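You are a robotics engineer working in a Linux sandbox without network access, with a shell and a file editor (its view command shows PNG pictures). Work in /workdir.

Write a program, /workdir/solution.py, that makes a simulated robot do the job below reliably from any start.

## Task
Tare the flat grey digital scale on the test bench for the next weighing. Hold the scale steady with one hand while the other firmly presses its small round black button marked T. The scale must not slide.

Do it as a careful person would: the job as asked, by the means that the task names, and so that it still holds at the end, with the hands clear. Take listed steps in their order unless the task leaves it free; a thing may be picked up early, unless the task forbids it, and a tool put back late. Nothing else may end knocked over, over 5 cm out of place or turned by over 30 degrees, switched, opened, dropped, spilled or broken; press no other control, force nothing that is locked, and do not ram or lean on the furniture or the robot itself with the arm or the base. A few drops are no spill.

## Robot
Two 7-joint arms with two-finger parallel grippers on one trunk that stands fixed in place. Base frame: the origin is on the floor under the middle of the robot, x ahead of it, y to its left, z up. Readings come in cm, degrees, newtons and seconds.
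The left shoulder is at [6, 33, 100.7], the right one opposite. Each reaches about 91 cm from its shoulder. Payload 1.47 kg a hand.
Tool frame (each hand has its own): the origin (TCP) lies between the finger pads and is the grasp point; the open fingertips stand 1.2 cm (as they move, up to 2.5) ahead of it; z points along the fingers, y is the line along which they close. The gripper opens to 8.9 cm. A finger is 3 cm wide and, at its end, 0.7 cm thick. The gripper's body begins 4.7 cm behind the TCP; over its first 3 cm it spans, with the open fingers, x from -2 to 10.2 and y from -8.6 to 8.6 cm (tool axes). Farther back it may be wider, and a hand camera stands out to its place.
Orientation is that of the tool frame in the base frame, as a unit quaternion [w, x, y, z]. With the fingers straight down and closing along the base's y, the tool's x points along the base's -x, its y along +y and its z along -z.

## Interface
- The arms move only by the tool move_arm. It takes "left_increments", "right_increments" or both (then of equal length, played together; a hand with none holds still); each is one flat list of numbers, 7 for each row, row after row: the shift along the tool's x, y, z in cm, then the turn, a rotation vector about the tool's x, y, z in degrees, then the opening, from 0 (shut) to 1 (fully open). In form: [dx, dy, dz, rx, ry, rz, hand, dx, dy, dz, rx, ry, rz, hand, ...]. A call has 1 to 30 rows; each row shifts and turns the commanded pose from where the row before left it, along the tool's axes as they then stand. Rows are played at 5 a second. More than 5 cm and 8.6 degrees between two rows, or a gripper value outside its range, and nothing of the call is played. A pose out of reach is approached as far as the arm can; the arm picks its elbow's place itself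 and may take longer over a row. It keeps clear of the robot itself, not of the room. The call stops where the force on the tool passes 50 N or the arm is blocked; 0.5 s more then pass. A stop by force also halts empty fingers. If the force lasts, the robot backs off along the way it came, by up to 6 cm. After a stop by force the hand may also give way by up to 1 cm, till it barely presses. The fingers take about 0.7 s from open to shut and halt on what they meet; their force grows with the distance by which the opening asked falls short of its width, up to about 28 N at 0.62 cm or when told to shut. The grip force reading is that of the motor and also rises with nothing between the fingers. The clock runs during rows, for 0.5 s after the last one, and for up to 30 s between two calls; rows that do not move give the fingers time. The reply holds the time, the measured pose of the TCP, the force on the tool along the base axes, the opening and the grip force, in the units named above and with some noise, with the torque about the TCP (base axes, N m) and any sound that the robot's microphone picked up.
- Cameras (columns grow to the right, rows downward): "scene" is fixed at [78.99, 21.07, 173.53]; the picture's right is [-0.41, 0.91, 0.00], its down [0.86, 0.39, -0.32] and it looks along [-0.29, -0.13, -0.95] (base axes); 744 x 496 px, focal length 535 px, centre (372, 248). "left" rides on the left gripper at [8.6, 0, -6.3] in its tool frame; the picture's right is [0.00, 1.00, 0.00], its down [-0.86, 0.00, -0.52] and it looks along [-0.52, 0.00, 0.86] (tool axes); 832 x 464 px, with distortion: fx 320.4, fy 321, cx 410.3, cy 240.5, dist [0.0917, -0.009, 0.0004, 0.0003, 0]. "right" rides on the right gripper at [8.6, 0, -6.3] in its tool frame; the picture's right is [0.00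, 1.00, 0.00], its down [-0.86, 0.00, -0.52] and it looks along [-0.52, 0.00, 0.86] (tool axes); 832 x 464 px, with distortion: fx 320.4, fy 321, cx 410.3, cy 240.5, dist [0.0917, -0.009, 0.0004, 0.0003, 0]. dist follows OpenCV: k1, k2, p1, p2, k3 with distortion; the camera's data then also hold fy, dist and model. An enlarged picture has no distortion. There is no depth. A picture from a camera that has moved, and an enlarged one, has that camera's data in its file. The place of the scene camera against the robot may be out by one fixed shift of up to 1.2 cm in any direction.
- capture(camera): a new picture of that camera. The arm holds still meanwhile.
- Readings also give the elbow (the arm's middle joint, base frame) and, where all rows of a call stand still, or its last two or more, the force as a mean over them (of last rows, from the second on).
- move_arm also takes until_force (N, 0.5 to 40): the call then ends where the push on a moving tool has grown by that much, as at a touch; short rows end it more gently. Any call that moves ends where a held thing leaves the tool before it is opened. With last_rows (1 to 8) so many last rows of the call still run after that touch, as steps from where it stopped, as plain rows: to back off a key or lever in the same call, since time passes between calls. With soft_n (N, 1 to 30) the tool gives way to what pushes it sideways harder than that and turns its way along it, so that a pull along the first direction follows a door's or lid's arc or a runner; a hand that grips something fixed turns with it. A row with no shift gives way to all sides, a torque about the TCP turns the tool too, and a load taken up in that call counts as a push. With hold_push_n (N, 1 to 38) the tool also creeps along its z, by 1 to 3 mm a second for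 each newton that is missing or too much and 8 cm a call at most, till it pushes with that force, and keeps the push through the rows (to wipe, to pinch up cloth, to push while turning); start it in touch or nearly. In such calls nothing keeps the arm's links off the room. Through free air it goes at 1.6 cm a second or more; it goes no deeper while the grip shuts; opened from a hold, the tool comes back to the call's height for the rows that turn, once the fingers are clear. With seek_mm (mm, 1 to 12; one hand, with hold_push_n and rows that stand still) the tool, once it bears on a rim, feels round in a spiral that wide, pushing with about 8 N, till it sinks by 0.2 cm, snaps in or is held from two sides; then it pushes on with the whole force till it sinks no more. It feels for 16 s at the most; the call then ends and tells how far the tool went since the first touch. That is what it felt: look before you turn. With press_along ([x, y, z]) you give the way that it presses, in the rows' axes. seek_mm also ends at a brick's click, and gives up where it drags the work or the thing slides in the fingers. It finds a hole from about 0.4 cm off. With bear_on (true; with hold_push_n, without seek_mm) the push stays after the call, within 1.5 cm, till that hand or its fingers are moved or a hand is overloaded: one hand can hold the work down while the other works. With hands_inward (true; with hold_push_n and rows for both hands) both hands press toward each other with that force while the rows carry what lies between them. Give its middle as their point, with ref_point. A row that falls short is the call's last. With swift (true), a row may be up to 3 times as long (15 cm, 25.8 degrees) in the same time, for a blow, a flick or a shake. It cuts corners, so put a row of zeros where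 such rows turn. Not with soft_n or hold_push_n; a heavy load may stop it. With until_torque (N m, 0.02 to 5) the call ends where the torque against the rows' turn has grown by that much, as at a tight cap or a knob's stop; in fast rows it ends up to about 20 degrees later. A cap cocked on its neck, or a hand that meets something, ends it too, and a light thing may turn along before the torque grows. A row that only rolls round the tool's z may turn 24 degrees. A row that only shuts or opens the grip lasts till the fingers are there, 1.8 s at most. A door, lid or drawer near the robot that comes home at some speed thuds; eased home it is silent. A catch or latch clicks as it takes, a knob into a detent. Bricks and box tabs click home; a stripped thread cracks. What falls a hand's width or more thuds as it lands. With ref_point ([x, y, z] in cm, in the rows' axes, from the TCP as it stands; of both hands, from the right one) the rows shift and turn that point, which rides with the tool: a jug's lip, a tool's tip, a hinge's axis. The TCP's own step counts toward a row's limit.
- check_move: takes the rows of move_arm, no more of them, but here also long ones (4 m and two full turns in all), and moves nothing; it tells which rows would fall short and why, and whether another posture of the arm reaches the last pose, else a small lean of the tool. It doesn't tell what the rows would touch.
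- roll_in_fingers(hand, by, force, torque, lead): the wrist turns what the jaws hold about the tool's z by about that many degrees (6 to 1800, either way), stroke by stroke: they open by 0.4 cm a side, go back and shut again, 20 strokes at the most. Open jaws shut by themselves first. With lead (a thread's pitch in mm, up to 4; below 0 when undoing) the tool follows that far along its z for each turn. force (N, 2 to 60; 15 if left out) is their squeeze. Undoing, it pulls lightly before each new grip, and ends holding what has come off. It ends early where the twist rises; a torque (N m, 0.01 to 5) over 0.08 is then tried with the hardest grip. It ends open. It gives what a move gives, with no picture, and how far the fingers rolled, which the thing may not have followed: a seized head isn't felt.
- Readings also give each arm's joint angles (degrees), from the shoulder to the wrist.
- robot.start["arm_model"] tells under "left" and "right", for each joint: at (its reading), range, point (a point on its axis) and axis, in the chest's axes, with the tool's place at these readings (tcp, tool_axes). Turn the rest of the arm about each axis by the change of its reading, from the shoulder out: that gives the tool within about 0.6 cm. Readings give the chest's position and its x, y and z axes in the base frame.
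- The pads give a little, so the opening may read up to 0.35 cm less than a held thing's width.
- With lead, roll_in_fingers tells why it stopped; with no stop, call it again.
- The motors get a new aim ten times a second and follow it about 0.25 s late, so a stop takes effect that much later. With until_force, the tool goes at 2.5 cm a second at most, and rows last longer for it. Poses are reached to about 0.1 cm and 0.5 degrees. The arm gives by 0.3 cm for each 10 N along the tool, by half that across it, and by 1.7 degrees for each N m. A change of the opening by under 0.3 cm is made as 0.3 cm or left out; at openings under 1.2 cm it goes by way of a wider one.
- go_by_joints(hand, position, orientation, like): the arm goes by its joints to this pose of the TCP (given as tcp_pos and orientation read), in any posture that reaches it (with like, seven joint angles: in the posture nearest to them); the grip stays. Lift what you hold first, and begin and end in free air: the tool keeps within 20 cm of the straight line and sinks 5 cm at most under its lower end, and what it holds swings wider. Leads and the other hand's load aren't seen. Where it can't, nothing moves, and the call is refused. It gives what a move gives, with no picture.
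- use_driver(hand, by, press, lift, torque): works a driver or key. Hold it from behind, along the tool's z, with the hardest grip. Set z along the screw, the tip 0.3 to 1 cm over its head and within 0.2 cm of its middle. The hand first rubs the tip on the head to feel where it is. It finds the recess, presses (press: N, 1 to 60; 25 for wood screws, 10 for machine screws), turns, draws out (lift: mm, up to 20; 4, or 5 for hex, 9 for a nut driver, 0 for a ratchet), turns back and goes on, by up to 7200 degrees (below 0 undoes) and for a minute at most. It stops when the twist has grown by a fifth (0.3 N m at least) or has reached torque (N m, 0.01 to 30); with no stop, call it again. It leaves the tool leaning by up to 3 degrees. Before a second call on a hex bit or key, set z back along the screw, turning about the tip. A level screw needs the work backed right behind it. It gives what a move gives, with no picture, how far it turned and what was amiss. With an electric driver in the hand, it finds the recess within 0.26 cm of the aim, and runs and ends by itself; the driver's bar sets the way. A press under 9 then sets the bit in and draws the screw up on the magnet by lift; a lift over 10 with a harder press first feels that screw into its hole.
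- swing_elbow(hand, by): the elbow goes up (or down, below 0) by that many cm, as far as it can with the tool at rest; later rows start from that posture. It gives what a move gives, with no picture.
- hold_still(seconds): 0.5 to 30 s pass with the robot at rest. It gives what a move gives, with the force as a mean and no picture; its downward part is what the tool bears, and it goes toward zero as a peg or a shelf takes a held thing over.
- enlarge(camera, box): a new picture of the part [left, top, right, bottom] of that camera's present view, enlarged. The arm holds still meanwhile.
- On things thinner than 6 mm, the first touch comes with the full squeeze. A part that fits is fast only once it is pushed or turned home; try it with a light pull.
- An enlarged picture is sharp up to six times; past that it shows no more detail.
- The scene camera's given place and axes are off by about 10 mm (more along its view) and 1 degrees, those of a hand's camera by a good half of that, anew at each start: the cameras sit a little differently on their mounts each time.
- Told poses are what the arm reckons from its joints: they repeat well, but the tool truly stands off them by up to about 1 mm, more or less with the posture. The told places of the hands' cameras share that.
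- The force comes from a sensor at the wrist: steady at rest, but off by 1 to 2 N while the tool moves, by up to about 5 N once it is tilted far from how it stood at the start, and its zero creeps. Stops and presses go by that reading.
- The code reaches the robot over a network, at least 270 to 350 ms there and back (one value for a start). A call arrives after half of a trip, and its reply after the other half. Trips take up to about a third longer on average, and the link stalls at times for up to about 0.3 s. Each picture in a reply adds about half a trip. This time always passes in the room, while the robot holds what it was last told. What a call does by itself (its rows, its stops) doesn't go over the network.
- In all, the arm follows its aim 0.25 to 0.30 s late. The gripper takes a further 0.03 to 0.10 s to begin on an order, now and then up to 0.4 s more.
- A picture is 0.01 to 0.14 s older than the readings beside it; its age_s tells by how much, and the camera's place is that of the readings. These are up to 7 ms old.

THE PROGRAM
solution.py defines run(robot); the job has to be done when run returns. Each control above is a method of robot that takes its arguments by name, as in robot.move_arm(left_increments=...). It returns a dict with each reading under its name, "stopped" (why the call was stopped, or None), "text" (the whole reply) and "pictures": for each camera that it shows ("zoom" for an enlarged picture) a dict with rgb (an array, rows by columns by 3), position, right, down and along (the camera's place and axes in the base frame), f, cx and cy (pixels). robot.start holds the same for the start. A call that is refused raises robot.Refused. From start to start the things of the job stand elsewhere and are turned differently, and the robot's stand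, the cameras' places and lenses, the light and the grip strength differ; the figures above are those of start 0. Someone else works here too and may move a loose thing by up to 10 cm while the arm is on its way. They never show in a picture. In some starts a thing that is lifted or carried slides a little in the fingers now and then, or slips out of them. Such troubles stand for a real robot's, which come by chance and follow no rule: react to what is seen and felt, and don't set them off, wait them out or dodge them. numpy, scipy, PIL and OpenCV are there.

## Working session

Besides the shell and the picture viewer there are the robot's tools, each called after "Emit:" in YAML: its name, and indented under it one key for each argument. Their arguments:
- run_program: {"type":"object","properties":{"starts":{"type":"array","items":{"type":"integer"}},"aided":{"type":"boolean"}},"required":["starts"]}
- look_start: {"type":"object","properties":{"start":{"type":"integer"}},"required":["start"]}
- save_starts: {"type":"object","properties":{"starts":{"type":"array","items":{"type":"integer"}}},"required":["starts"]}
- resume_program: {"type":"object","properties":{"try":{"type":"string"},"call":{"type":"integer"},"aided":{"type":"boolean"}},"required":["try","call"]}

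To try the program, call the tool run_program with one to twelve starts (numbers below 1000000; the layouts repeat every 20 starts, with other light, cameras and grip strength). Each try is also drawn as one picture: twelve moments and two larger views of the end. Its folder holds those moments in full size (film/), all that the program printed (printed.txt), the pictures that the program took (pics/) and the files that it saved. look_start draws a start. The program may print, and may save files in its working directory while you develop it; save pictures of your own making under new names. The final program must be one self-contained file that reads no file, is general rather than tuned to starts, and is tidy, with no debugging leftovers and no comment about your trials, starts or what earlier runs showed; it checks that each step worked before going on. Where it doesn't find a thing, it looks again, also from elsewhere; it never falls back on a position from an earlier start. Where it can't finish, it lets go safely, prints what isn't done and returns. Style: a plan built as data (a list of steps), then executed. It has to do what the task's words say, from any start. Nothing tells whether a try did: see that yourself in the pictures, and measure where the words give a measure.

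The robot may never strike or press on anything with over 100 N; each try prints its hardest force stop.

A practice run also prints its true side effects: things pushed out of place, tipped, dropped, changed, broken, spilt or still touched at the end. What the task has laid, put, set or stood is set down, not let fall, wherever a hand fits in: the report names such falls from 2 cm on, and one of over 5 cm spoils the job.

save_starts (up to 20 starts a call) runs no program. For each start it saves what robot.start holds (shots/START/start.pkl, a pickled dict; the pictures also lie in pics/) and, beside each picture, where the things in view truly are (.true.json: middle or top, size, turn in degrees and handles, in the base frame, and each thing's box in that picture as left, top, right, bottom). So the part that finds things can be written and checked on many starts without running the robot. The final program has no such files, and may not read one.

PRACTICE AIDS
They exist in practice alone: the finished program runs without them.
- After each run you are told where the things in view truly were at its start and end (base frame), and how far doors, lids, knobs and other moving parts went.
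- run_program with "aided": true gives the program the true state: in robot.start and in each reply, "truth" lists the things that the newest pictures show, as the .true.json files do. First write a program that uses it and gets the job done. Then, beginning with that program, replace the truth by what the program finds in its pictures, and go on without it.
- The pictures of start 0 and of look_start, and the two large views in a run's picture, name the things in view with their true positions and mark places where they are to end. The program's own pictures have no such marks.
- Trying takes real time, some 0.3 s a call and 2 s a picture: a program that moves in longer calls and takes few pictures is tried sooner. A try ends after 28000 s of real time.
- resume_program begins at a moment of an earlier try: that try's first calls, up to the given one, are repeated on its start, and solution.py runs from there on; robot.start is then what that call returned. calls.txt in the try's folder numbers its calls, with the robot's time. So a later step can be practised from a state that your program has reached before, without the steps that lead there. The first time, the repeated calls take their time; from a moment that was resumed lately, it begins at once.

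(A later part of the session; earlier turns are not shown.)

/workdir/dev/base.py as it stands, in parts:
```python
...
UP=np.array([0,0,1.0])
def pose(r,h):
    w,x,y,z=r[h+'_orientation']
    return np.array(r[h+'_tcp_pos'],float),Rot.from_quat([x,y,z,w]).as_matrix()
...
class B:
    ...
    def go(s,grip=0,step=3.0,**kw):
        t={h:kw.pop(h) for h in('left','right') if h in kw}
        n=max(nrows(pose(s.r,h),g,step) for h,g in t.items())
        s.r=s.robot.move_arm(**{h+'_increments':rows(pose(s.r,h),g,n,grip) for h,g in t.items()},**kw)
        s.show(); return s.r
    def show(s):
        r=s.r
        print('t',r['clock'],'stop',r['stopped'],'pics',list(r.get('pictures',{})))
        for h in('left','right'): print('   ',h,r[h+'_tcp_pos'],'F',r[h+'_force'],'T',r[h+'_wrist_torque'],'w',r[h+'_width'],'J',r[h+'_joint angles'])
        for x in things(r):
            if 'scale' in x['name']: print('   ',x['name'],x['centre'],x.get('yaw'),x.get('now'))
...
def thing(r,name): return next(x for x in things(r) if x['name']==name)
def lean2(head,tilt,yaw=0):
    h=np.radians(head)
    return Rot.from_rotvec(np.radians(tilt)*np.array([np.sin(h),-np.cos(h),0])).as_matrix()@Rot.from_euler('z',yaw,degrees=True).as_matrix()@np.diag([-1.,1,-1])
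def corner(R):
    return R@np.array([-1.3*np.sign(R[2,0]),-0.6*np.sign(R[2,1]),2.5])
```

View /workdir/pics/a.png

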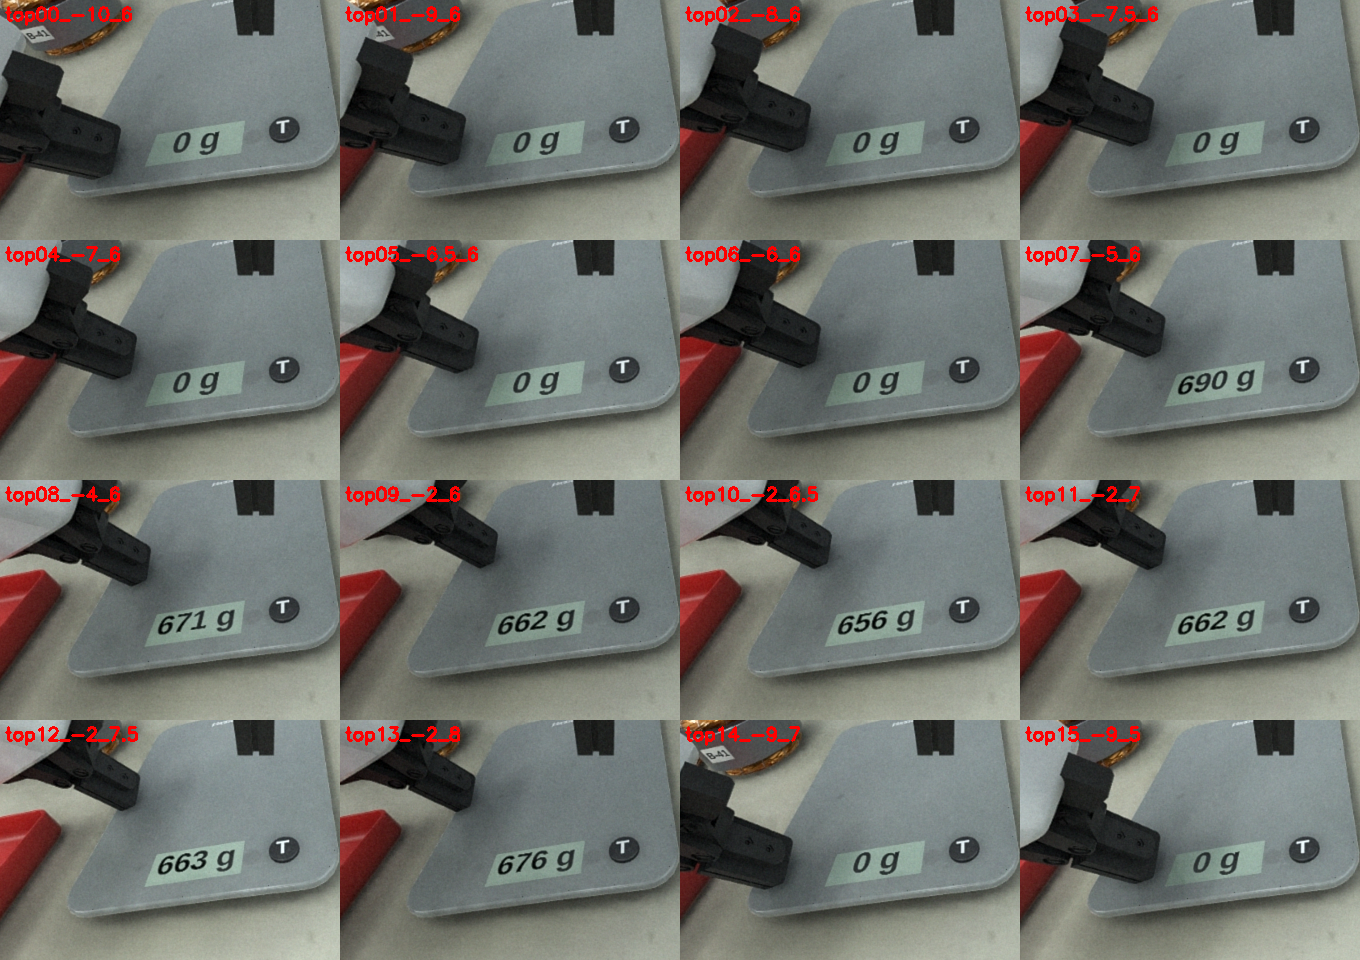

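View /workdir/runs/006_start2/film.png

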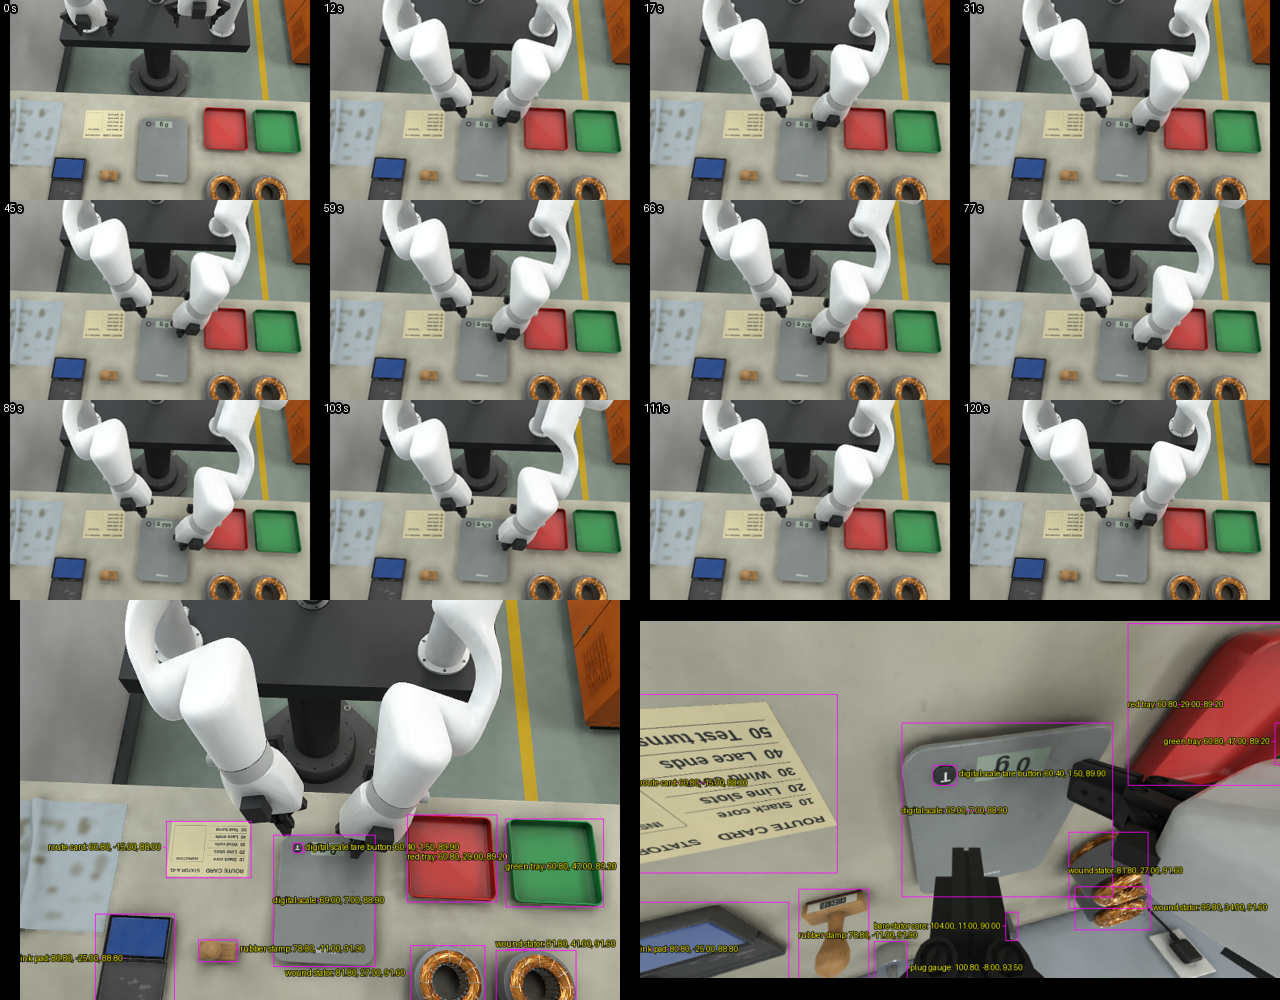

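```bash
cd /workdir && cat dev/base.py > solution.py; cat >> solution.py <<'EOF'
import pickle
SH={'left':np.array([6,33.]),'right':np.array([6,-33.])}
def attitude(h,q):
    side=1 if h=='left' else -1
    d=q[:2]-SH[h]; bearing=np.degrees(np.arctan2(d[1],d[0])); dist=np.linalg.norm(d)
    tilt=np.interp(dist,[72,84],[20,36])
    head=-side*max(-side*bearing,35)
    return lean2(head,tilt,bearing+side*35)
def run(robot):
    b=B(robot); log={}
    def snap(name,cams=('left','right')):
        for cam in cams:
            c=robot.capture(camera=cam)
            log[name+'_'+cam]=dict(pic=c['pictures'][cam],pose=pose(b.r,cam) if cam!='scene' else None,truth=c['truth'])
    btn=np.array(thing(b.r,'digital scale tare button')['handles'][0])
    RL=attitude('left',btn+[0,11.3,0]); RR=attitude('right',btn)
    for _ in range(3):
        btn=np.array(thing(b.r,'digital scale tare button')['handles'][0]); hold=btn+[0,11.3,-0.3]
        b.go(left=(hold+[-1,0,8]-corner(RL),RL),right=(btn+[-1,0,8]-corner(RR),RR))
        if np.linalg.norm(np.array(thing(b.r,'digital scale tare button')['handles'][0])-btn)<0.5: break
    snap('look',('left','right','scene'))
    b.go(left=(hold+[0,0,2]-corner(RL),RL),right=(btn+[0,0,3]-corner(RR),RR))
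    snap('near')
    b.go(left=(hold-[0,0,1]-corner(RL),RL),step=0.2,until_force=2)
    b.r=robot.move_arm(left_increments=[0,0,0,0,0,0,0]*8,hold_push_n=10,bear_on=True,press_along=[float(v) for v in RL.T@-UP]); b.show()
    p,R=pose(b.r,'left'); print('corner-hold',p+corner(R)-hold)
    b.go(right=(btn+[0,0,2]-corner(RR),RR))
    snap('hover')
    b.go(right=(btn+[0,0,0.4]-corner(RR),RR),step=0.5)
    b.r=robot.move_arm(right_increments=[0,0,0,0,0,0,0]*10,hold_push_n=14,press_along=[float(v) for v in RR.T@-UP]); b.show(); print(b.r['text']); print(list(b.r))
    p,R=pose(b.r,'right'); print('corner-btn',p+corner(R)-btn)
    snap('press')
    b.go(right=(btn+[0,0,3]-corner(RR),RR),step=0.7); print(b.r['text'].splitlines()[-1])
    snap('after',('right',))
    b.go(left=(hold+[0,0,3]-corner(RL),RL),step=0.7)
    b.go(left=(hold+[-1,0,8]-corner(RL),RL),right=(btn+[-1,0,8]-corner(RR),RR))
    snap('end')
    pickle.dump(log,open('log.pkl','wb'))
EOF
```

```text
(no output)
```

Emit:
run_program:
  starts: [18,7,4,12]
  aided: true

```text
start 18: the program ran to its end; ended at 30 s after 22 calls; force stops 0; side effects: none; picture: runs/007_start18/film.png
truly, at the start (base frame, cm): digital scale middle [79.0, 12.0, 88.9], turned -90.0 degrees; digital scale tare button middle [70.4, 6.5, 89.9], slid to -0.0 (shut 0.0, open 0.2); red tray middle [70.8, 34.0, 89.2], turned -90.0 degrees; route card middle [70.8, -10.0, 88.0], turned -88.0 degrees
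truly, at the end (base frame, cm): digital scale middle [79.0, 12.0, 88.9], turned -90.0 degrees; digital scale tare button middle [70.4, 6.5, 89.9], slid to -0.0 (shut 0.0, open 0.2); red tray middle [70.8, 34.0, 89.2], turned -90.0 degrees; route card middle [70.8, -10.0, 88.0], turned -88.0 degrees; rubber stamp middle [88.8, -6.0, 91.9], turned -90.0 degrees; wound stator middle [91.8, 32.0, 91.6], turned -90.0 degrees; ink pad middle [90.8, -20.0, 88.8], turned -90.0 degrees; green tray middle [70.8, 52.0, 89.2], turned -90.0 degrees; wound stator middle [91.8, 46.0, 91.6], turned -90.0 degrees; wound stator middle [105.8, 39.0, 91.6], turned -90.0 degrees; plug gauge middle [110.8, -3.0, 93.5], turned -90.0 degrees
truly, parts that move: digital scale tare button slides from 0 (shut) to 2 (open) mm: -0 at the start, -0 to 2 on the way, -0 at the end; right bench drawer slides from 0 (shut) to 350 (open) mm: 0 at the start, 0 to 0 on the way, 0 at the end

left_wrist_torque: [0.04, 0.17, -0.03]
left_width: 0.0
left_gripper_force: 13.9
left_joint angles: [148.1, -41.6, -124.5, 91.3, -34.5, 46.6, -127.6]
left_elbow: [26.7, 40.82, 120.6]
right_tcp_pos: [70.78, 6.44, 92.58]
right_orientation: [0.173, 0.027, 0.976, 0.132]
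right_force: [-5.7, -2.9, 14.2]
right_mean force: [-4.1, -1.74, 10.36]
right_wrist_torque: [-0.2, 0.27, 0.02]
right_width: 0.0
right_gripper_force: 13.6
right_joint angles: [42.6, 45.4, -18.3, 68.8, 21.1, 43.5, -156.9]
right_elbow: [25.0, -17.68, 117.69]
right joints allow a turn about the tool's z of: [350.0, -40.0]
chest position: [-0.08, -0.0, 100.69]
chest axes: [[1.0, 0.0, 0.0008], [0.0, 1.0, 0.0001], [-0.0008, -0.0001, 1.0]]
heard: click
['stopped', 'text', 'clock', 'left_tcp_pos', 'left_orientation', 'left_force', 'left_mean force', 'left_still pressing with', 'left_wrist_torque', 'left_width', 'left_gripper_force', 'left_joint angles', 'left_elbow', 'right_tcp_pos', 'right_orientation', 'right_force', 'right_mean force', 'right_wrist_torque', 'right_width', 'right_gripper_force', 'right_joint angles', 'right_elbow', "right joints allow a turn about the tool's z of", 'chest position', 'chest axes', 'heard', 'truth', 'pictures']
corner-btn [ 0.0169351   0.10997076 -0.37294476]
t 24.6 stop None pics []
    left [71.07, 18.29, 92.48] F [-4.3, 2.2, 9.7] T [0.0, 0.17, -0.05] w 0.0 J [148.1, -41.6, -124.5, 91.2, -34.5, 46.7, -127.6]
    right [70.75, 6.32, 94.69] F [0.1, 1.0, 0.1] T [-0.14, 0.03, -0.04] w 0.0 J [42.4, 44.6, -18.5, 66.4, 19.5, 47.3, -155.1]
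    digital scale [79.0, 12.0, 88.9] -90.0 None
    digital scale tare button [70.4, 6.5, 89.9] None -0.0
chest axes: [[1.0, 0.0, 0.0003], [0.0, 1.0, 0.0], [-0.0003, 0.0, 1.0]]
t 27.0 stop None pics []
    left [71.05, 18.19, 94.86] F [0.1, -0.4, -0.5] T [0.04, -0.01, 0.01] w 0.0 J [147.8, -40.4, -122.8, 89.2, -33.9, 50.3, -127.7]
    right [70.77, 6.34, 94.64] F [0.1, 1.0, 0.1] T [-0.13, 0.02, -0.03] w 0.0 J [42.4, 44.6, -18.5, 66.4, 19.5, 47.2, -155.1]
    digital scale [79.0, 12.0, 88.9] -90.0 None
    digital scale tare button [70.4, 6.5, 89.9] None -0.0
t 29.3 stop None pics []
    left [70.05, 18.28, 100.48] F [0.2, -0.1, -0.6] T [-0.02, -0.01, 0.0] w 0.0 J [145.2, -36.0, -118.9, 87.1, -29.5, 55.7, -130.1]
    right [69.79, 6.32, 100.95] F [0.0, 1.0, 0.2] T [-0.14, 0.02, -0.04] w 0.0 J [42.6, 40.7, -19.0, 62.7, 17.3, 54.2, -153.0]
    digital scale [79.0, 12.0, 88.9] -90.0 None
    digital scale tare button [70.4, 6.5, 89.9] None -0.0

start 7: the program ran to its end; ended at 29 s after 22 calls; force stops 0; side effects: none; picture: runs/007_start7/film.png
truly, at the start (base frame, cm): digital scale middle [74.0, -3.0, 88.9], turned -90.0 degrees; digital scale tare button middle [65.4, -8.5, 89.9], slid to -0.0 (shut 0.0, open 0.2); route card middle [65.8, -25.0, 88.0], turned -88.0 degrees; red tray middle [65.8, 19.0, 89.2], turned -90.0 degrees; green tray middle [65.8, 37.0, 89.2], turned -90.0 degrees
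truly, at the end (base frame, cm): digital scale middle [74.0, -3.0, 88.9], turned -90.0 degrees; digital scale tare button middle [65.4, -8.5, 89.9], slid to -0.0 (shut 0.0, open 0.2); red tray middle [65.8, 19.0, 89.2], turned -90.0 degrees; route card middle [65.8, -25.0, 88.0], turned -88.0 degrees; rubber stamp middle [83.8, -21.0, 91.9], turned -90.0 degrees; wound stator middle [86.8, 17.0, 91.6], turned -90.0 degrees; ink pad middle [85.8, -35.0, 88.8], turned -90.0 degrees; green tray middle [65.8, 37.0, 89.2], turned -90.0 degrees; wound stator middle [86.8, 31.0, 91.6], turned -90.0 degrees; wound stator middle [100.8, 24.0, 91.6], turned -90.0 degrees; plug gauge middle [105.8, -18.0, 93.5], turned -90.0 degrees
truly, parts that move: digital scale tare button slides from 0 (shut) to 2 (open) mm: -0 at the start, -0 to 2 on the way, -0 at the end; right bench drawer slides from 0 (shut) to 350 (open) mm: 0 at the start, 0 to 0 on the way, 0 at the end

left_wrist_torque: [0.01, 0.26, -0.05]
left_width: 0.0
left_gripper_force: 20.8
left_joint angles: [34.4, 28.1, -10.3, 93.4, 13.4, 39.3, -154.9]
left_elbow: [21.7, 23.39, 124.1]
right_tcp_pos: [66.07, -8.69, 92.45]
right_orientation: [0.131, 0.106, 0.979, 0.116]
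right_force: [-4.6, -4.2, 14.1]
right_mean force: [-3.9, -3.4, 11.45]
right_wrist_torque: [-0.04, 0.22, 0.05]
right_width: 0.0
right_gripper_force: 22.2
right_joint angles: [151.1, -41.7, -117.2, 96.9, -44.3, 47.1, -120.4]
right_elbow: [26.9, -39.2, 121.02]
right joints allow a turn about the tool's z of: [310.0, -60.0]
chest position: [-0.05, 0.0, 100.7]
chest axes: [[1.0, 0.0, 0.0008], [0.0, 1.0, 0.0], [-0.0008, 0.0, 1.0]]
heard: click
['stopped', 'text', 'clock', 'left_tcp_pos', 'left_orientation', 'left_force', 'left_mean force', 'left_still pressing with', 'left_wrist_torque', 'left_width', 'left_gripper_force', 'left_joint angles', 'left_elbow', 'right_tcp_pos', 'right_orientation', 'right_force', 'right_mean force', 'right_wrist_torque', 'right_width', 'right_gripper_force', 'right_joint angles', 'right_elbow', "right joints allow a turn about the tool's z of", 'chest position', 'chest axes', 'heard', 'truth', 'pictures']
corner-btn [ 0.0400666   0.04709629 -0.45124423]
t 23.7 stop None pics []
    left [66.03, 2.91, 92.52] F [-4.5, 2.5, 10.6] T [-0.01, 0.31, -0.05] w 0.0 J [34.4, 28.1, -10.3, 93.4, 13.4, 39.4, -154.9]
    right [66.06, -8.77, 94.99] F [-0.4, -0.1, 0.3] T [0.01, -0.04, -0.01] w 0.0 J [150.0, -40.5, -114.7, 95.1, -42.7, 50.5, -121.5]
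    digital scale [74.0, -3.0, 88.9] -90.0 None
    digital scale tare button [65.4, -8.5, 89.9] None -0.0
chest axes: [[1.0, 0.0, 0.0004], [0.0, 1.0, 0.0], [-0.0004, 0.0, 1.0]]
t 26.2 stop None pics []
    left [66.0, 2.87, 94.74] F [0.4, 0.3, 0.2] T [-0.04, 0.08, -0.03] w 0.0 J [34.9, 27.2, -10.9, 90.7, 11.1, 43.7, -152.5]
    right [66.07, -8.77, 94.98] F [-0.4, -0.2, 0.1] T [0.02, -0.06, -0.01] w 0.0 J [150.0, -40.5, -114.7, 95.2, -42.7, 50.5, -121.5]
    digital scale [74.0, -3.0, 88.9] -90.0 None
    digital scale tare button [65.4, -8.5, 89.9] None -0.0
t 27.8 stop None pics []
    left [64.98, 2.95, 100.55] F [0.8, 0.5, -0.3] T [-0.07, 0.11, -0.05] w 0.0 J [34.8, 22.5, -10.6, 88.1, 9.3, 50.4, -151.2]
    right [65.07, -8.7, 100.92] F [-0.2, -0.1, 0.6] T [-0.01, -0.02, -0.01] w 0.0 J [147.3, -36.8, -109.0, 92.2, -38.8, 57.2, -122.6]
    digital scale [74.0, -3.0, 88.9] -90.0 None
    digital scale tare button [65.4, -8.5, 89.9] None -0.0

start 4: the program ran to its end; ended at 29 s after 22 calls; force stops 0; side effects: none; picture: runs/007_start4/film.png
truly, at the start (base frame, cm): digital scale middle [69.0, 2.0, 88.9], turned -90.0 degrees; digital scale tare button middle [60.4, -3.5, 89.9], slid to -0.0 (shut 0.0, open 0.2); route card middle [60.8, -20.0, 88.0], turned -88.0 degrees; red tray middle [60.8, 24.0, 89.2], turned -90.0 degrees; rag middle [64.8, -48.1, 88.3], its own corners [[52.9, -36.6, 88.1], [53.2, -59.1, 88.1], [76.6, -59.3, 88.1], [76.7, -36.5, 88.2]], 96% lying open; rubber stamp middle [78.8, -16.0, 91.9], turned -90.0 degrees; green tray middle [60.8, 42.0, 89.2], turned -90.0 degrees; ink pad middle [80.8, -30.0, 88.8], turned -90.0 degrees
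truly, at the end (base frame, cm): digital scale middle [69.0, 2.0, 88.9], turned -90.0 degrees; digital scale tare button middle [60.4, -3.5, 89.9], slid to -0.0 (shut 0.0, open 0.2); red tray middle [60.8, 24.0, 89.2], turned -90.0 degrees; route card middle [60.8, -20.0, 88.0], turned -88.0 degrees; rubber stamp middle [78.8, -16.0, 91.9], turned -90.0 degrees; wound stator middle [81.8, 22.0, 91.6], turned -90.0 degrees; right bench drawer middle [62.0, 29.7, 75.8], slid to 0.0 (shut 0.0, open 35.0); ink pad middle [80.8, -30.0, 88.8], turned -90.0 degrees; green tray middle [60.8, 42.0, 89.2], turned -90.0 degrees; wound stator middle [81.8, 36.0, 91.6], turned -90.0 degrees; wound stator middle [95.8, 29.0, 91.6], turned -90.0 degrees; plug gauge middle [100.8, -13.0, 93.5], turned -90.0 degrees
truly, parts that move: digital scale tare button slides from 0 (shut) to 2 (open) mm: -0 at the start, -0 to 2 on the way, -0 at the end; right bench drawer slides from 0 (shut) to 350 (open) mm: 0 at the start, 0 to 0 on the way, 0 at the end
essing with: 10
left_wrist_torque: [-0.09, 0.24, -0.04]
left_width: 0.0
left_gripper_force: 19.9
left_joint angles: [67.4, 22.8, -48.2, 109.7, 33.7, 38.6, -169.2]
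left_elbow: [15.19, 21.0, 126.31]
right_tcp_pos: [61.02, -3.67, 92.51]
right_orientation: [0.137, 0.054, 0.983, 0.111]
right_force: [-5.9, -2.2, 14.6]
right_mean force: [-4.72, -1.78, 11.31]
right_wrist_torque: [-0.05, 0.33, 0.04]
right_width: 0.0
right_gripper_force: 22.8
right_joint angles: [65.7, 25.2, -43.1, 105.2, 31.9, 39.1, -167.4]
right_elbow: [15.8, -19.89, 125.58]
right joints allow a turn about the tool's z of: [360.0, -10.0]
chest position: [-0.06, 0.0, 100.7]
chest axes: [[1.0, 0.0, 0.0008], [0.0, 1.0, 0.0], [-0.0008, 0.0, 1.0]]
heard: click
['stopped', 'text', 'clock', 'left_tcp_pos', 'left_orientation', 'left_force', 'left_mean force', 'left_still pressing with', 'left_wrist_torque', 'left_width', 'left_gripper_force', 'left_joint angles', 'left_elbow', 'right_tcp_pos', 'right_orientation', 'right_force', 'right_mean force', 'right_wrist_torque', 'right_width', 'right_gripper_force', 'right_joint angles', 'right_elbow', "right joints allow a turn about the tool's z of", 'chest position', 'chest axes', 'heard', 'truth', 'pictures']
corner-btn [ 0.03404536 -0.06579694 -0.40882935]
t 24.1 stop None pics []
    left [61.02, 7.99, 92.5] F [-3.9, 2.0, 9.4] T [-0.08, 0.23, -0.07] w 0.0 J [67.4, 22.8, -48.2, 109.7, 33.6, 38.8, -169.0]
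    right [60.95, -3.61, 94.99] F [0.0, 0.0, 0.0] T [0.01, -0.01, 0.01] w 0.0 J [66.7, 23.3, -44.5, 103.4, 27.9, 42.6, -163.8]
    digital scale [69.0, 2.0, 88.9] -90.0 None
    digital scale tare button [60.4, -3.5, 89.9] None -0.0
chest axes: [[1.0, 0.0, 0.0003], [0.0, 1.0, 0.0], [-0.0003, 0.0, 1.0]]
t 26.6 stop None pics []
    left [61.05, 8.0, 95.0] F [0.4, 0.4, 0.3] T [-0.06, 0.07, -0.03] w 0.0 J [68.2, 20.6, -49.5, 107.9, 30.0, 42.0, -166.3]
    right [61.07, -3.6, 94.92] F [0.0, -0.3, -0.2] T [0.06, -0.01, 0.03] w 0.0 J [66.5, 23.5, -44.3, 103.2, 28.1, 42.6, -163.9]
    digital scale [69.0, 2.0, 88.9] -90.0 None
    digital scale tare button [60.4, -3.5, 89.9] None -0.0
t 28.1 stop None pics []
    left [60.02, 8.05, 100.57] F [0.5, 0.8, 0.0] T [-0.11, 0.07, -0.05] w 0.0 J [73.6, 15.0, -54.8, 105.4, 22.8, 48.1, -160.7]
    right [59.94, -3.55, 100.97] F [0.0, -0.1, -0.2] T [0.03, -0.01, 0.01] w 0.0 J [69.2, 17.5, -46.7, 100.2, 20.7, 49.3, -158.3]
    digital scale [69.0, 2.0, 88.9] -90.0 None
    digital scale tare button [60.4, -3.5, 89.9] None -0.0

start 12: the program ran to its end; ended at 30 s after 22 calls; force stops 0; side effects: none; picture: runs/007_start12/film.png
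truly, at the start (base frame, cm): digital scale middle [74.0, 7.0, 88.9], turned -90.0 degrees; digital scale tare button middle [65.4, 1.5, 89.9], slid to -0.0 (shut 0.0, open 0.2); red tray middle [65.8, 29.0, 89.2], turned -90.0 degrees; route card middle [65.8, -15.0, 88.0], turned -88.0 degrees; green tray middle [65.8, 47.0, 89.2], turned -90.0 degrees
truly, at the end (base frame, cm): digital scale middle [74.0, 7.0, 88.9], turned -90.0 degrees; digital scale tare button middle [65.4, 1.5, 89.9], slid to -0.0 (shut 0.0, open 0.2); red tray middle [65.8, 29.0, 89.2], turned -90.0 degrees; route card middle [65.8, -15.0, 88.0], turned -88.0 degrees; rubber stamp middle [83.8, -11.0, 91.9], turned -90.0 degrees; wound stator middle [86.8, 27.0, 91.6], turned -90.0 degrees; ink pad middle [85.8, -25.0, 88.8], turned -90.0 degrees; green tray middle [65.8, 47.0, 89.2], turned -90.0 degrees; wound stator middle [86.8, 41.0, 91.6], turned -90.0 degrees; wound stator middle [100.8, 34.0, 91.6], turned -90.0 degrees; plug gauge middle [105.8, -8.0, 93.5], turned -90.0 degrees
truly, parts that move: digital scale tare button slides from 0 (shut) to 2 (open) mm: -0 at the start, -0 to 2 on the way, -0 at the end; right bench drawer slides from 0 (shut) to 350 (open) mm: 0 at the start, 0 to 0 on the way, 0 at the end
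0
left_wrist_torque: [0.06, 0.09, 0.0]
left_width: 0.0
left_gripper_force: 18.4
left_joint angles: [145.2, -38.0, -117.7, 101.1, -39.5, 44.4, -123.0]
left_elbow: [24.99, 40.61, 122.3]
right_tcp_pos: [66.06, 1.49, 92.55]
right_orientation: [0.139, 0.043, 0.983, 0.109]
right_force: [-6.7, -3.6, 14.0]
right_mean force: [-4.76, -2.45, 10.72]
right_wrist_torque: [0.01, 0.29, 0.05]
right_width: 0.0
right_gripper_force: 17.1
right_joint angles: [45.9, 33.7, -21.2, 86.4, 20.0, 42.9, -157.5]
right_elbow: [21.5, -19.71, 122.42]
right joints allow a turn about the tool's z of: [350.0, -50.0]
chest position: [-0.08, -0.02, 100.69]
chest axes: [[1.0, 0.0, 0.0007], [0.0, 1.0, 0.0001], [-0.0007, -0.0001, 1.0]]
heard: click
['stopped', 'text', 'clock', 'left_tcp_pos', 'left_orientation', 'left_force', 'left_mean force', 'left_still pressing with', 'left_wrist_torque', 'left_width', 'left_gripper_force', 'left_joint angles', 'left_elbow', 'right_tcp_pos', 'right_orientation', 'right_force', 'right_mean force', 'right_wrist_torque', 'right_width', 'right_gripper_force', 'right_joint angles', 'right_elbow', "right joints allow a turn about the tool's z of", 'chest position', 'chest axes', 'heard', 'truth', 'pictures']
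corner-btn [ 0.08960194  0.06206156 -0.37302199]
t 24.9 stop None pics []
    left [66.1, 13.19, 92.49] F [-1.7, 1.4, 10.0] T [0.05, 0.13, 0.01] w 0.0 J [145.2, -37.9, -117.7, 101.1, -39.4, 44.5, -123.1]
    right [65.89, 1.44, 94.72] F [-0.1, -0.3, -0.2] T [0.06, -0.01, 0.01] w 0.0 J [45.9, 32.2, -21.3, 84.8, 18.2, 46.0, -156.1]
    digital scale [74.0, 7.0, 88.9] -90.0 None
    digital scale tare button [65.4, 1.5, 89.9] None -0.0
chest axes: [[1.0, 0.0, 0.0003], [0.0, 1.0, 0.0], [-0.0003, 0.0, 1.0]]
t 27.3 stop None pics []
    left [66.0, 13.16, 94.89] F [0.0, -0.5, -0.1] T [0.06, -0.01, 0.02] w 0.0 J [143.9, -36.6, -115.2, 99.7, -37.9, 47.5, -123.3]
    right [65.91, 1.45, 94.68] F [0.0, -0.4, -0.3] T [0.07, -0.01, 0.02] w 0.0 J [45.8, 32.2, -21.3, 84.8, 18.2, 46.0, -156.1]
    digital scale [74.0, 7.0, 88.9] -90.0 None
    digital scale tare button [65.4, 1.5, 89.9] None -0.0
t 28.8 stop None pics []
    left [65.09, 13.15, 100.51] F [0.1, -0.1, 0.1] T [0.04, 0.0, 0.01] w 0.0 J [140.7, -32.2, -110.2, 96.9, -32.6, 53.6, -125.9]
    right [64.96, 1.43, 100.91] F [0.3, -0.3, -0.3] T [0.06, 0.04, 0.03] w 0.0 J [46.4, 28.1, -22.0, 80.8, 15.3, 53.8, -153.6]
    digital scale [74.0, 7.0, 88.9] -90.0 None
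    digital scale tare button [65.4, 1.5, 89.9] None -0.0
```

```bash
cd /workdir && grep -h -e corner- -e heard runs/007_*/printed.txt | cut -c1-80; python3 - <<'EOF'
import pickle,cv2,numpy as np
L=pickle.load(open('/workdir/runs/007_start12/log.pkl','rb'))
names=['look_left','look_right','hover_left','hover_right','press_left','press_right','end_left','end_right']
t=[L[n]['pic']['rgb'][...,::-1] for n in names]
cv2.imwrite('/workdir/pics/a.png',np.vstack([np.hstack(t[i:i+2]) for i in range(0,len(t),2)]))
EOF
```

```text
corner-hold [ 0.04946814  0.07245236 -0.09854295]
heard: click
['stopped', 'text', 'clock', 'left_tcp_pos', 'left_orientation', 'left_force', '
corner-btn [ 0.08960194  0.06206156 -0.37302199]
corner-hold [ 0.00460452  0.01337319 -0.08225917]
heard: click
['stopped', 'text', 'clock', 'left_tcp_pos', 'left_orientation', 'left_force', '
corner-btn [ 0.0169351   0.10997076 -0.37294476]
corner-hold [ 0.00765251  0.01420499 -0.10964885]
heard: click
['stopped', 'text', 'clock', 'left_tcp_pos', 'left_orientation', 'left_force', '
corner-btn [ 0.03404536 -0.06579694 -0.40882935]
corner-hold [ 0.01992452 -0.04191345 -0.0936865 ]
heard: click
['stopped', 'text', 'clock', 'left_tcp_pos', 'left_orientation', 'left_force', '
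corner-btn [ 0.0400666   0.04709629 -0.45124423]
```

View /workdir/pics/a.png

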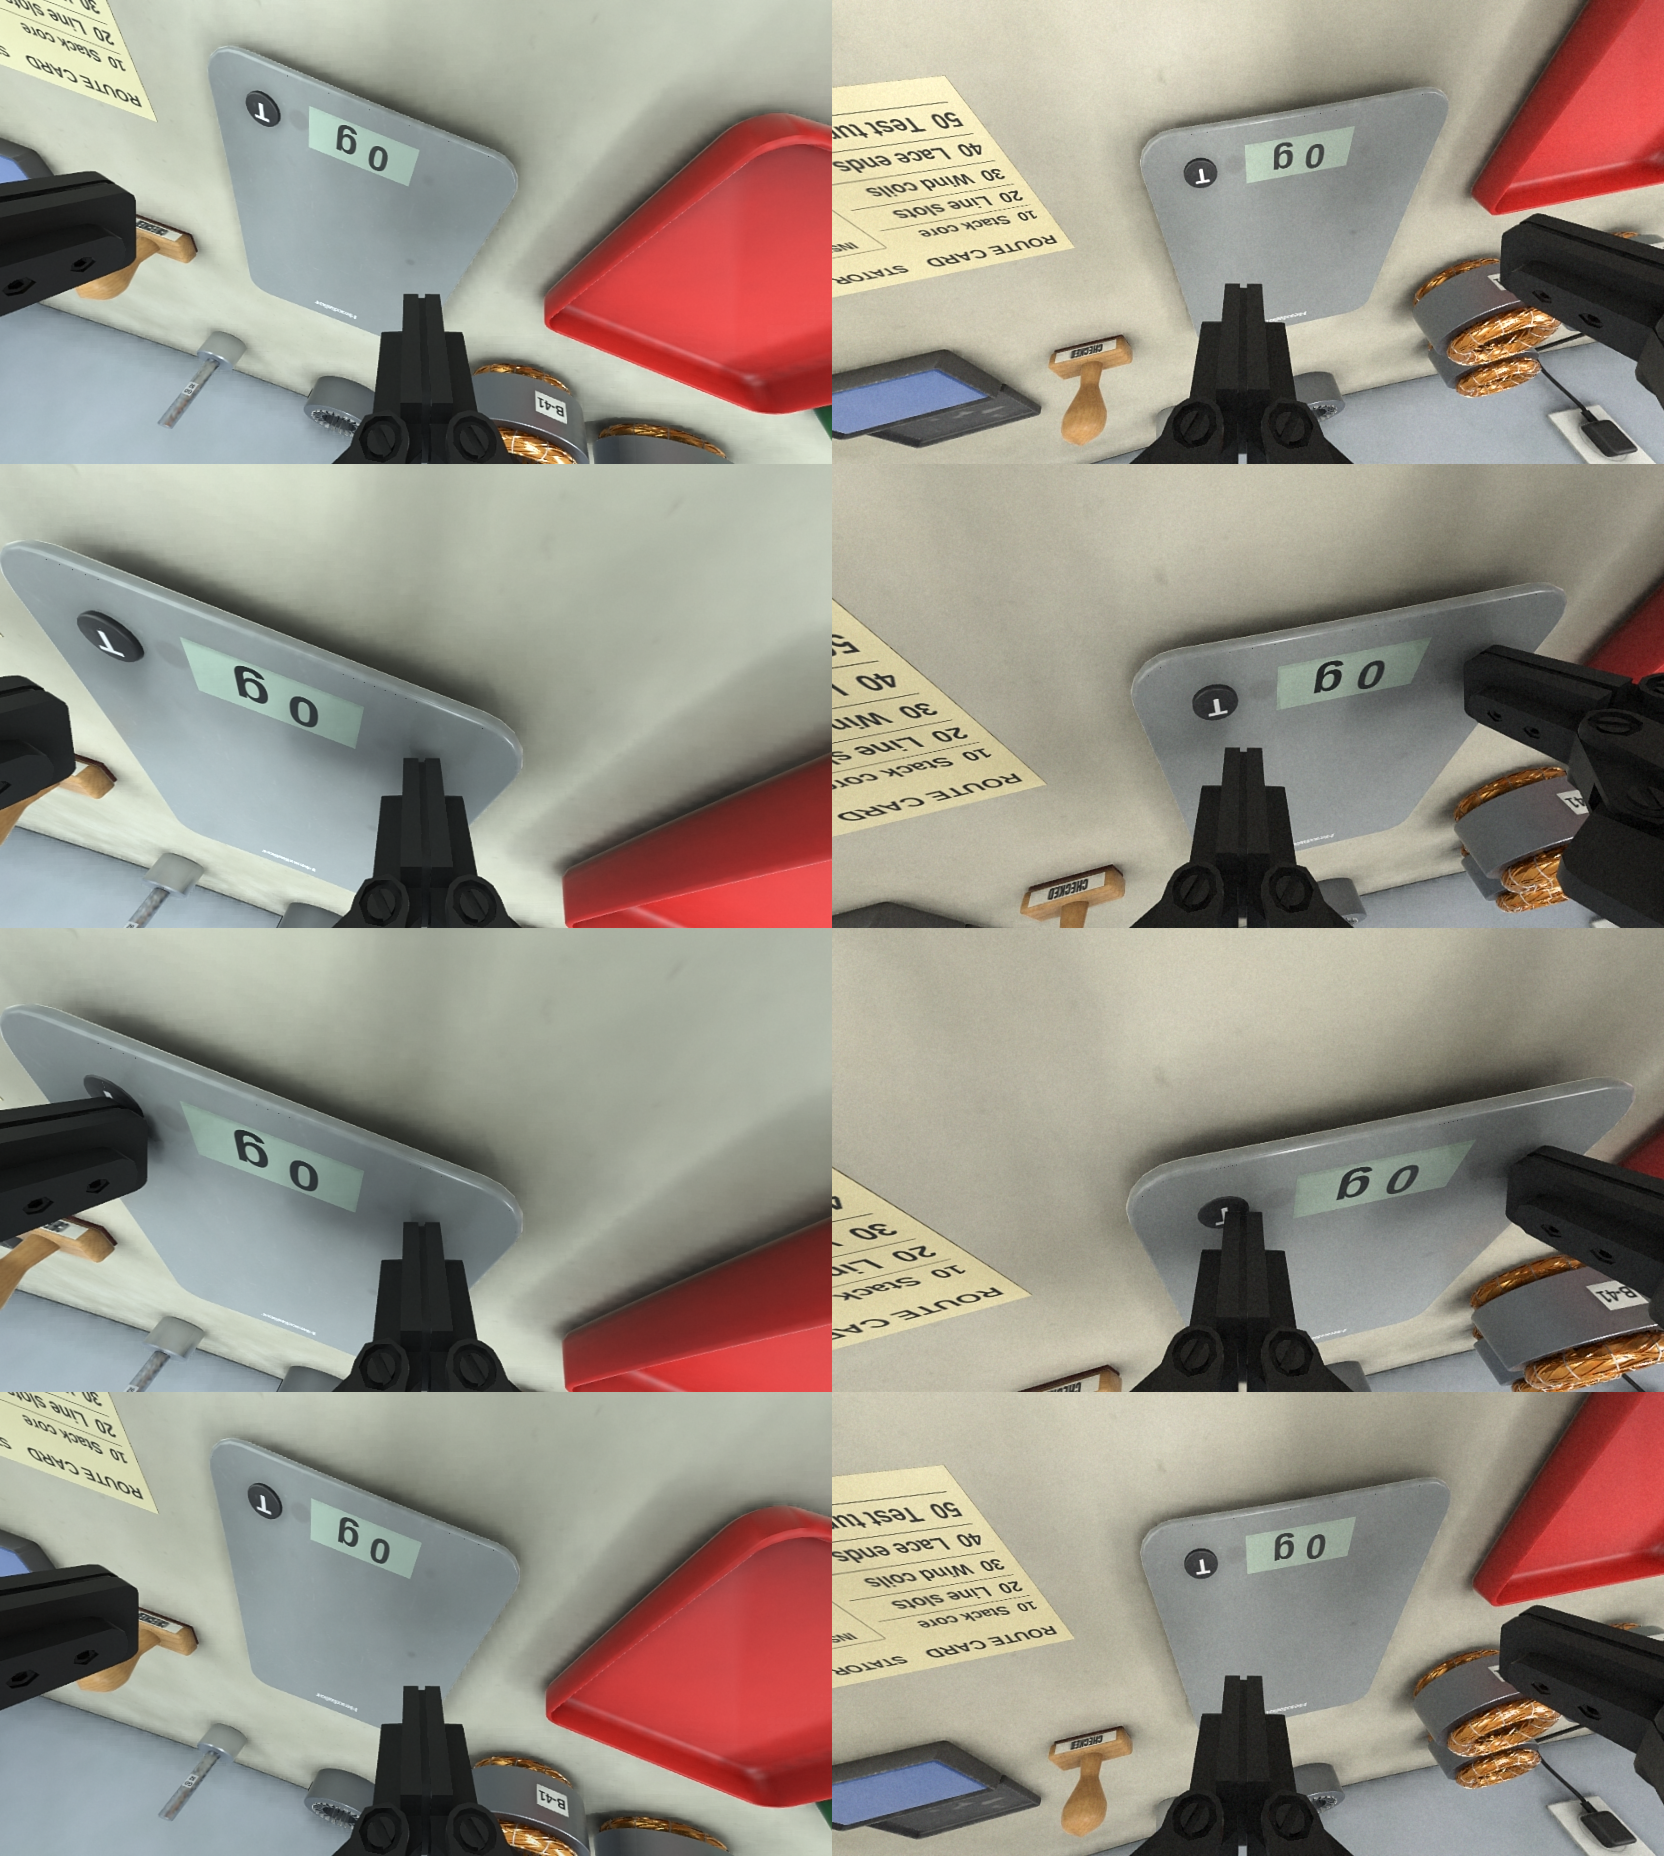

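View /workdir/runs/007_start18/film.png

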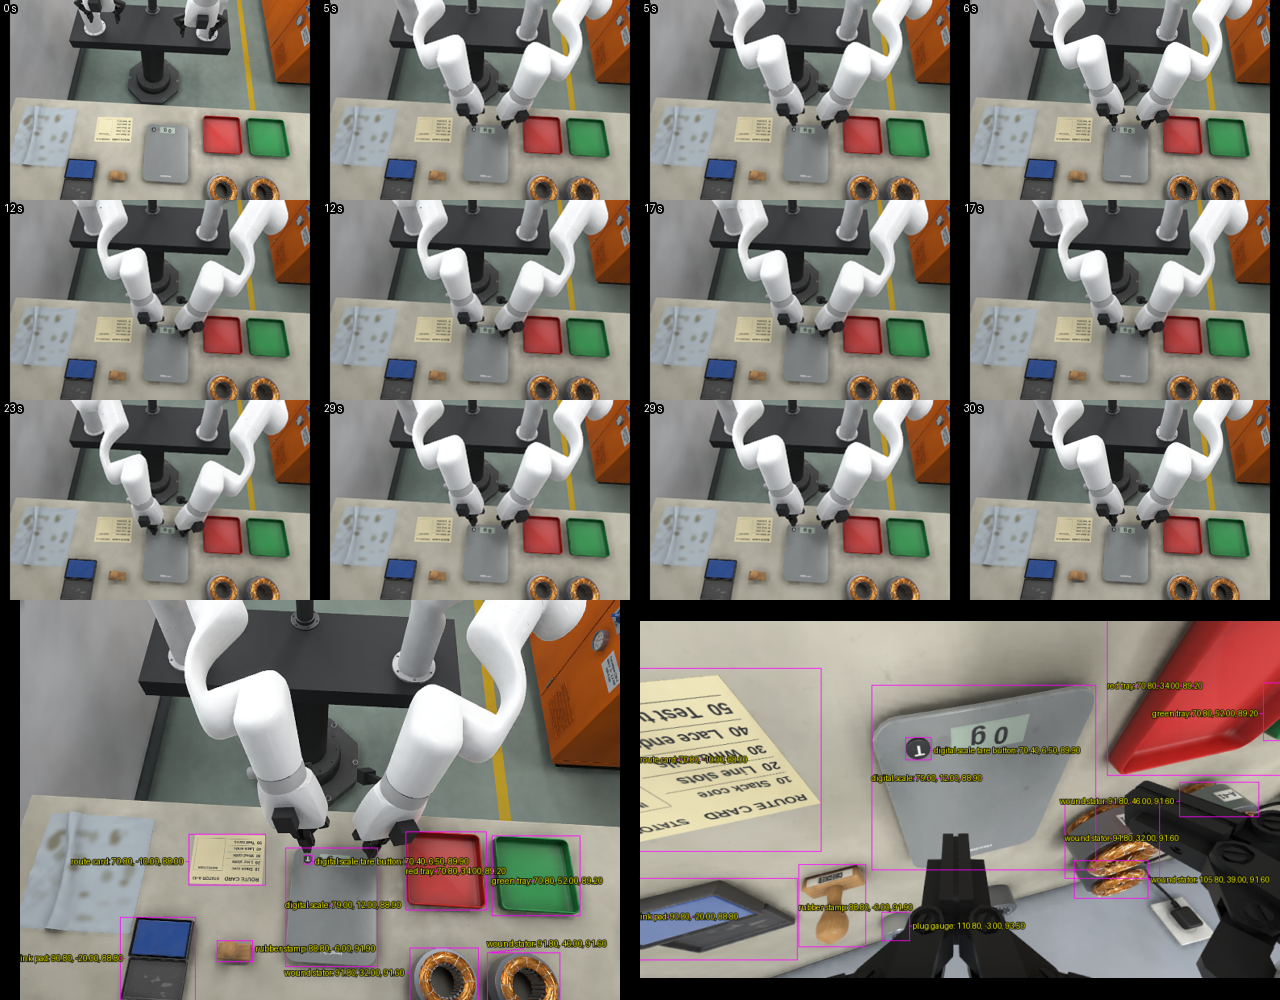

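```bash
cd /workdir && cat > dev/rect.py <<'EOF'
import pickle,cv2,numpy as np,glob
def project(pic,P):
    d=P-pic['position']; z=d@pic['along']; x=d@pic['right']/z; y=d@pic['down']/z
    if 'dist' in pic:
        k1,k2,p1,p2,k3=pic['dist']; r=x*x+y*y; g=1+k1*r+k2*r*r+k3*r**3
        x,y=x*g+2*p1*x*y+p2*(r+2*x*x),y*g+p1*(r+2*y*y)+2*p2*x*y
    return pic['f']*x+pic['cx'],pic.get('fy',pic['f'])*y+pic['cy']
if __name__=='__main__':
  t=[]
  for f in sorted(glob.glob('runs/007_*/log.pkl')):
    L=pickle.load(open(f,'rb'))
    for n in('look_left','look_right','look_scene'):
        pic=L[n]['pic']; c=np.array([x for x in L[n]['truth'] if x['name']=='digital scale'][0]['centre'])+[0,0,.9]
        print(f,n,pic['f'],pic['cx'],pic['cy'],pic.get('dist'))
        s=20; v,u=np.mgrid[0:26*s,0:21*s]
        P=np.stack([c[0]+13-v/s,c[1]+10.5-u/s,u*0+c[2]],-1)
        a,b=project(pic,P); im=cv2.remap(pic['rgb'],a.astype('f4'),b.astype('f4'),cv2.INTER_LINEAR)[...,::-1].copy()
        cv2.rectangle(im,(2*s,2*s),(19*s,24*s),(0,0,255),1); cv2.circle(im,(16*s,int(21.6*s)),s,(0,0,255),1)
        t.append(im)
  cv2.imwrite('pics/a.png',np.vstack([np.hstack(t[i::3]) for i in range(3)]))
EOF
python3 dev/rect.py
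```

```text
runs/007_start12/log.pkl look_left 320.4 410.3 240.5 [ 0.0917 -0.009   0.0004  0.0003  0.    ]
runs/007_start12/log.pkl look_right 320.4 410.3 240.5 [ 0.0917 -0.009   0.0004  0.0003  0.    ]
runs/007_start12/log.pkl look_scene 649.7 372.0 248.0 None
runs/007_start18/log.pkl look_left 320.4 410.3 240.5 [ 0.0917 -0.009   0.0004  0.0003  0.    ]
runs/007_start18/log.pkl look_right 320.4 410.3 240.5 [ 0.0917 -0.009   0.0004  0.0003  0.    ]
runs/007_start18/log.pkl look_scene 536.3 372.0 248.0 None
runs/007_start4/log.pkl look_left 320.4 410.3 240.5 [ 0.0917 -0.009   0.0004  0.0003  0.    ]
runs/007_start4/log.pkl look_right 320.4 410.3 240.5 [ 0.0917 -0.009   0.0004  0.0003  0.    ]
runs/007_start4/log.pkl look_scene 669.0 372.0 248.0 None
runs/007_start7/log.pkl look_left 320.4 410.3 240.5 [ 0.0917 -0.009   0.0004  0.0003  0.    ]
runs/007_start7/log.pkl look_right 320.4 410.3 240.5 [ 0.0917 -0.009   0.0004  0.0003  0.    ]
runs/007_start7/log.pkl look_scene 681.4 372.0 248.0 None
```

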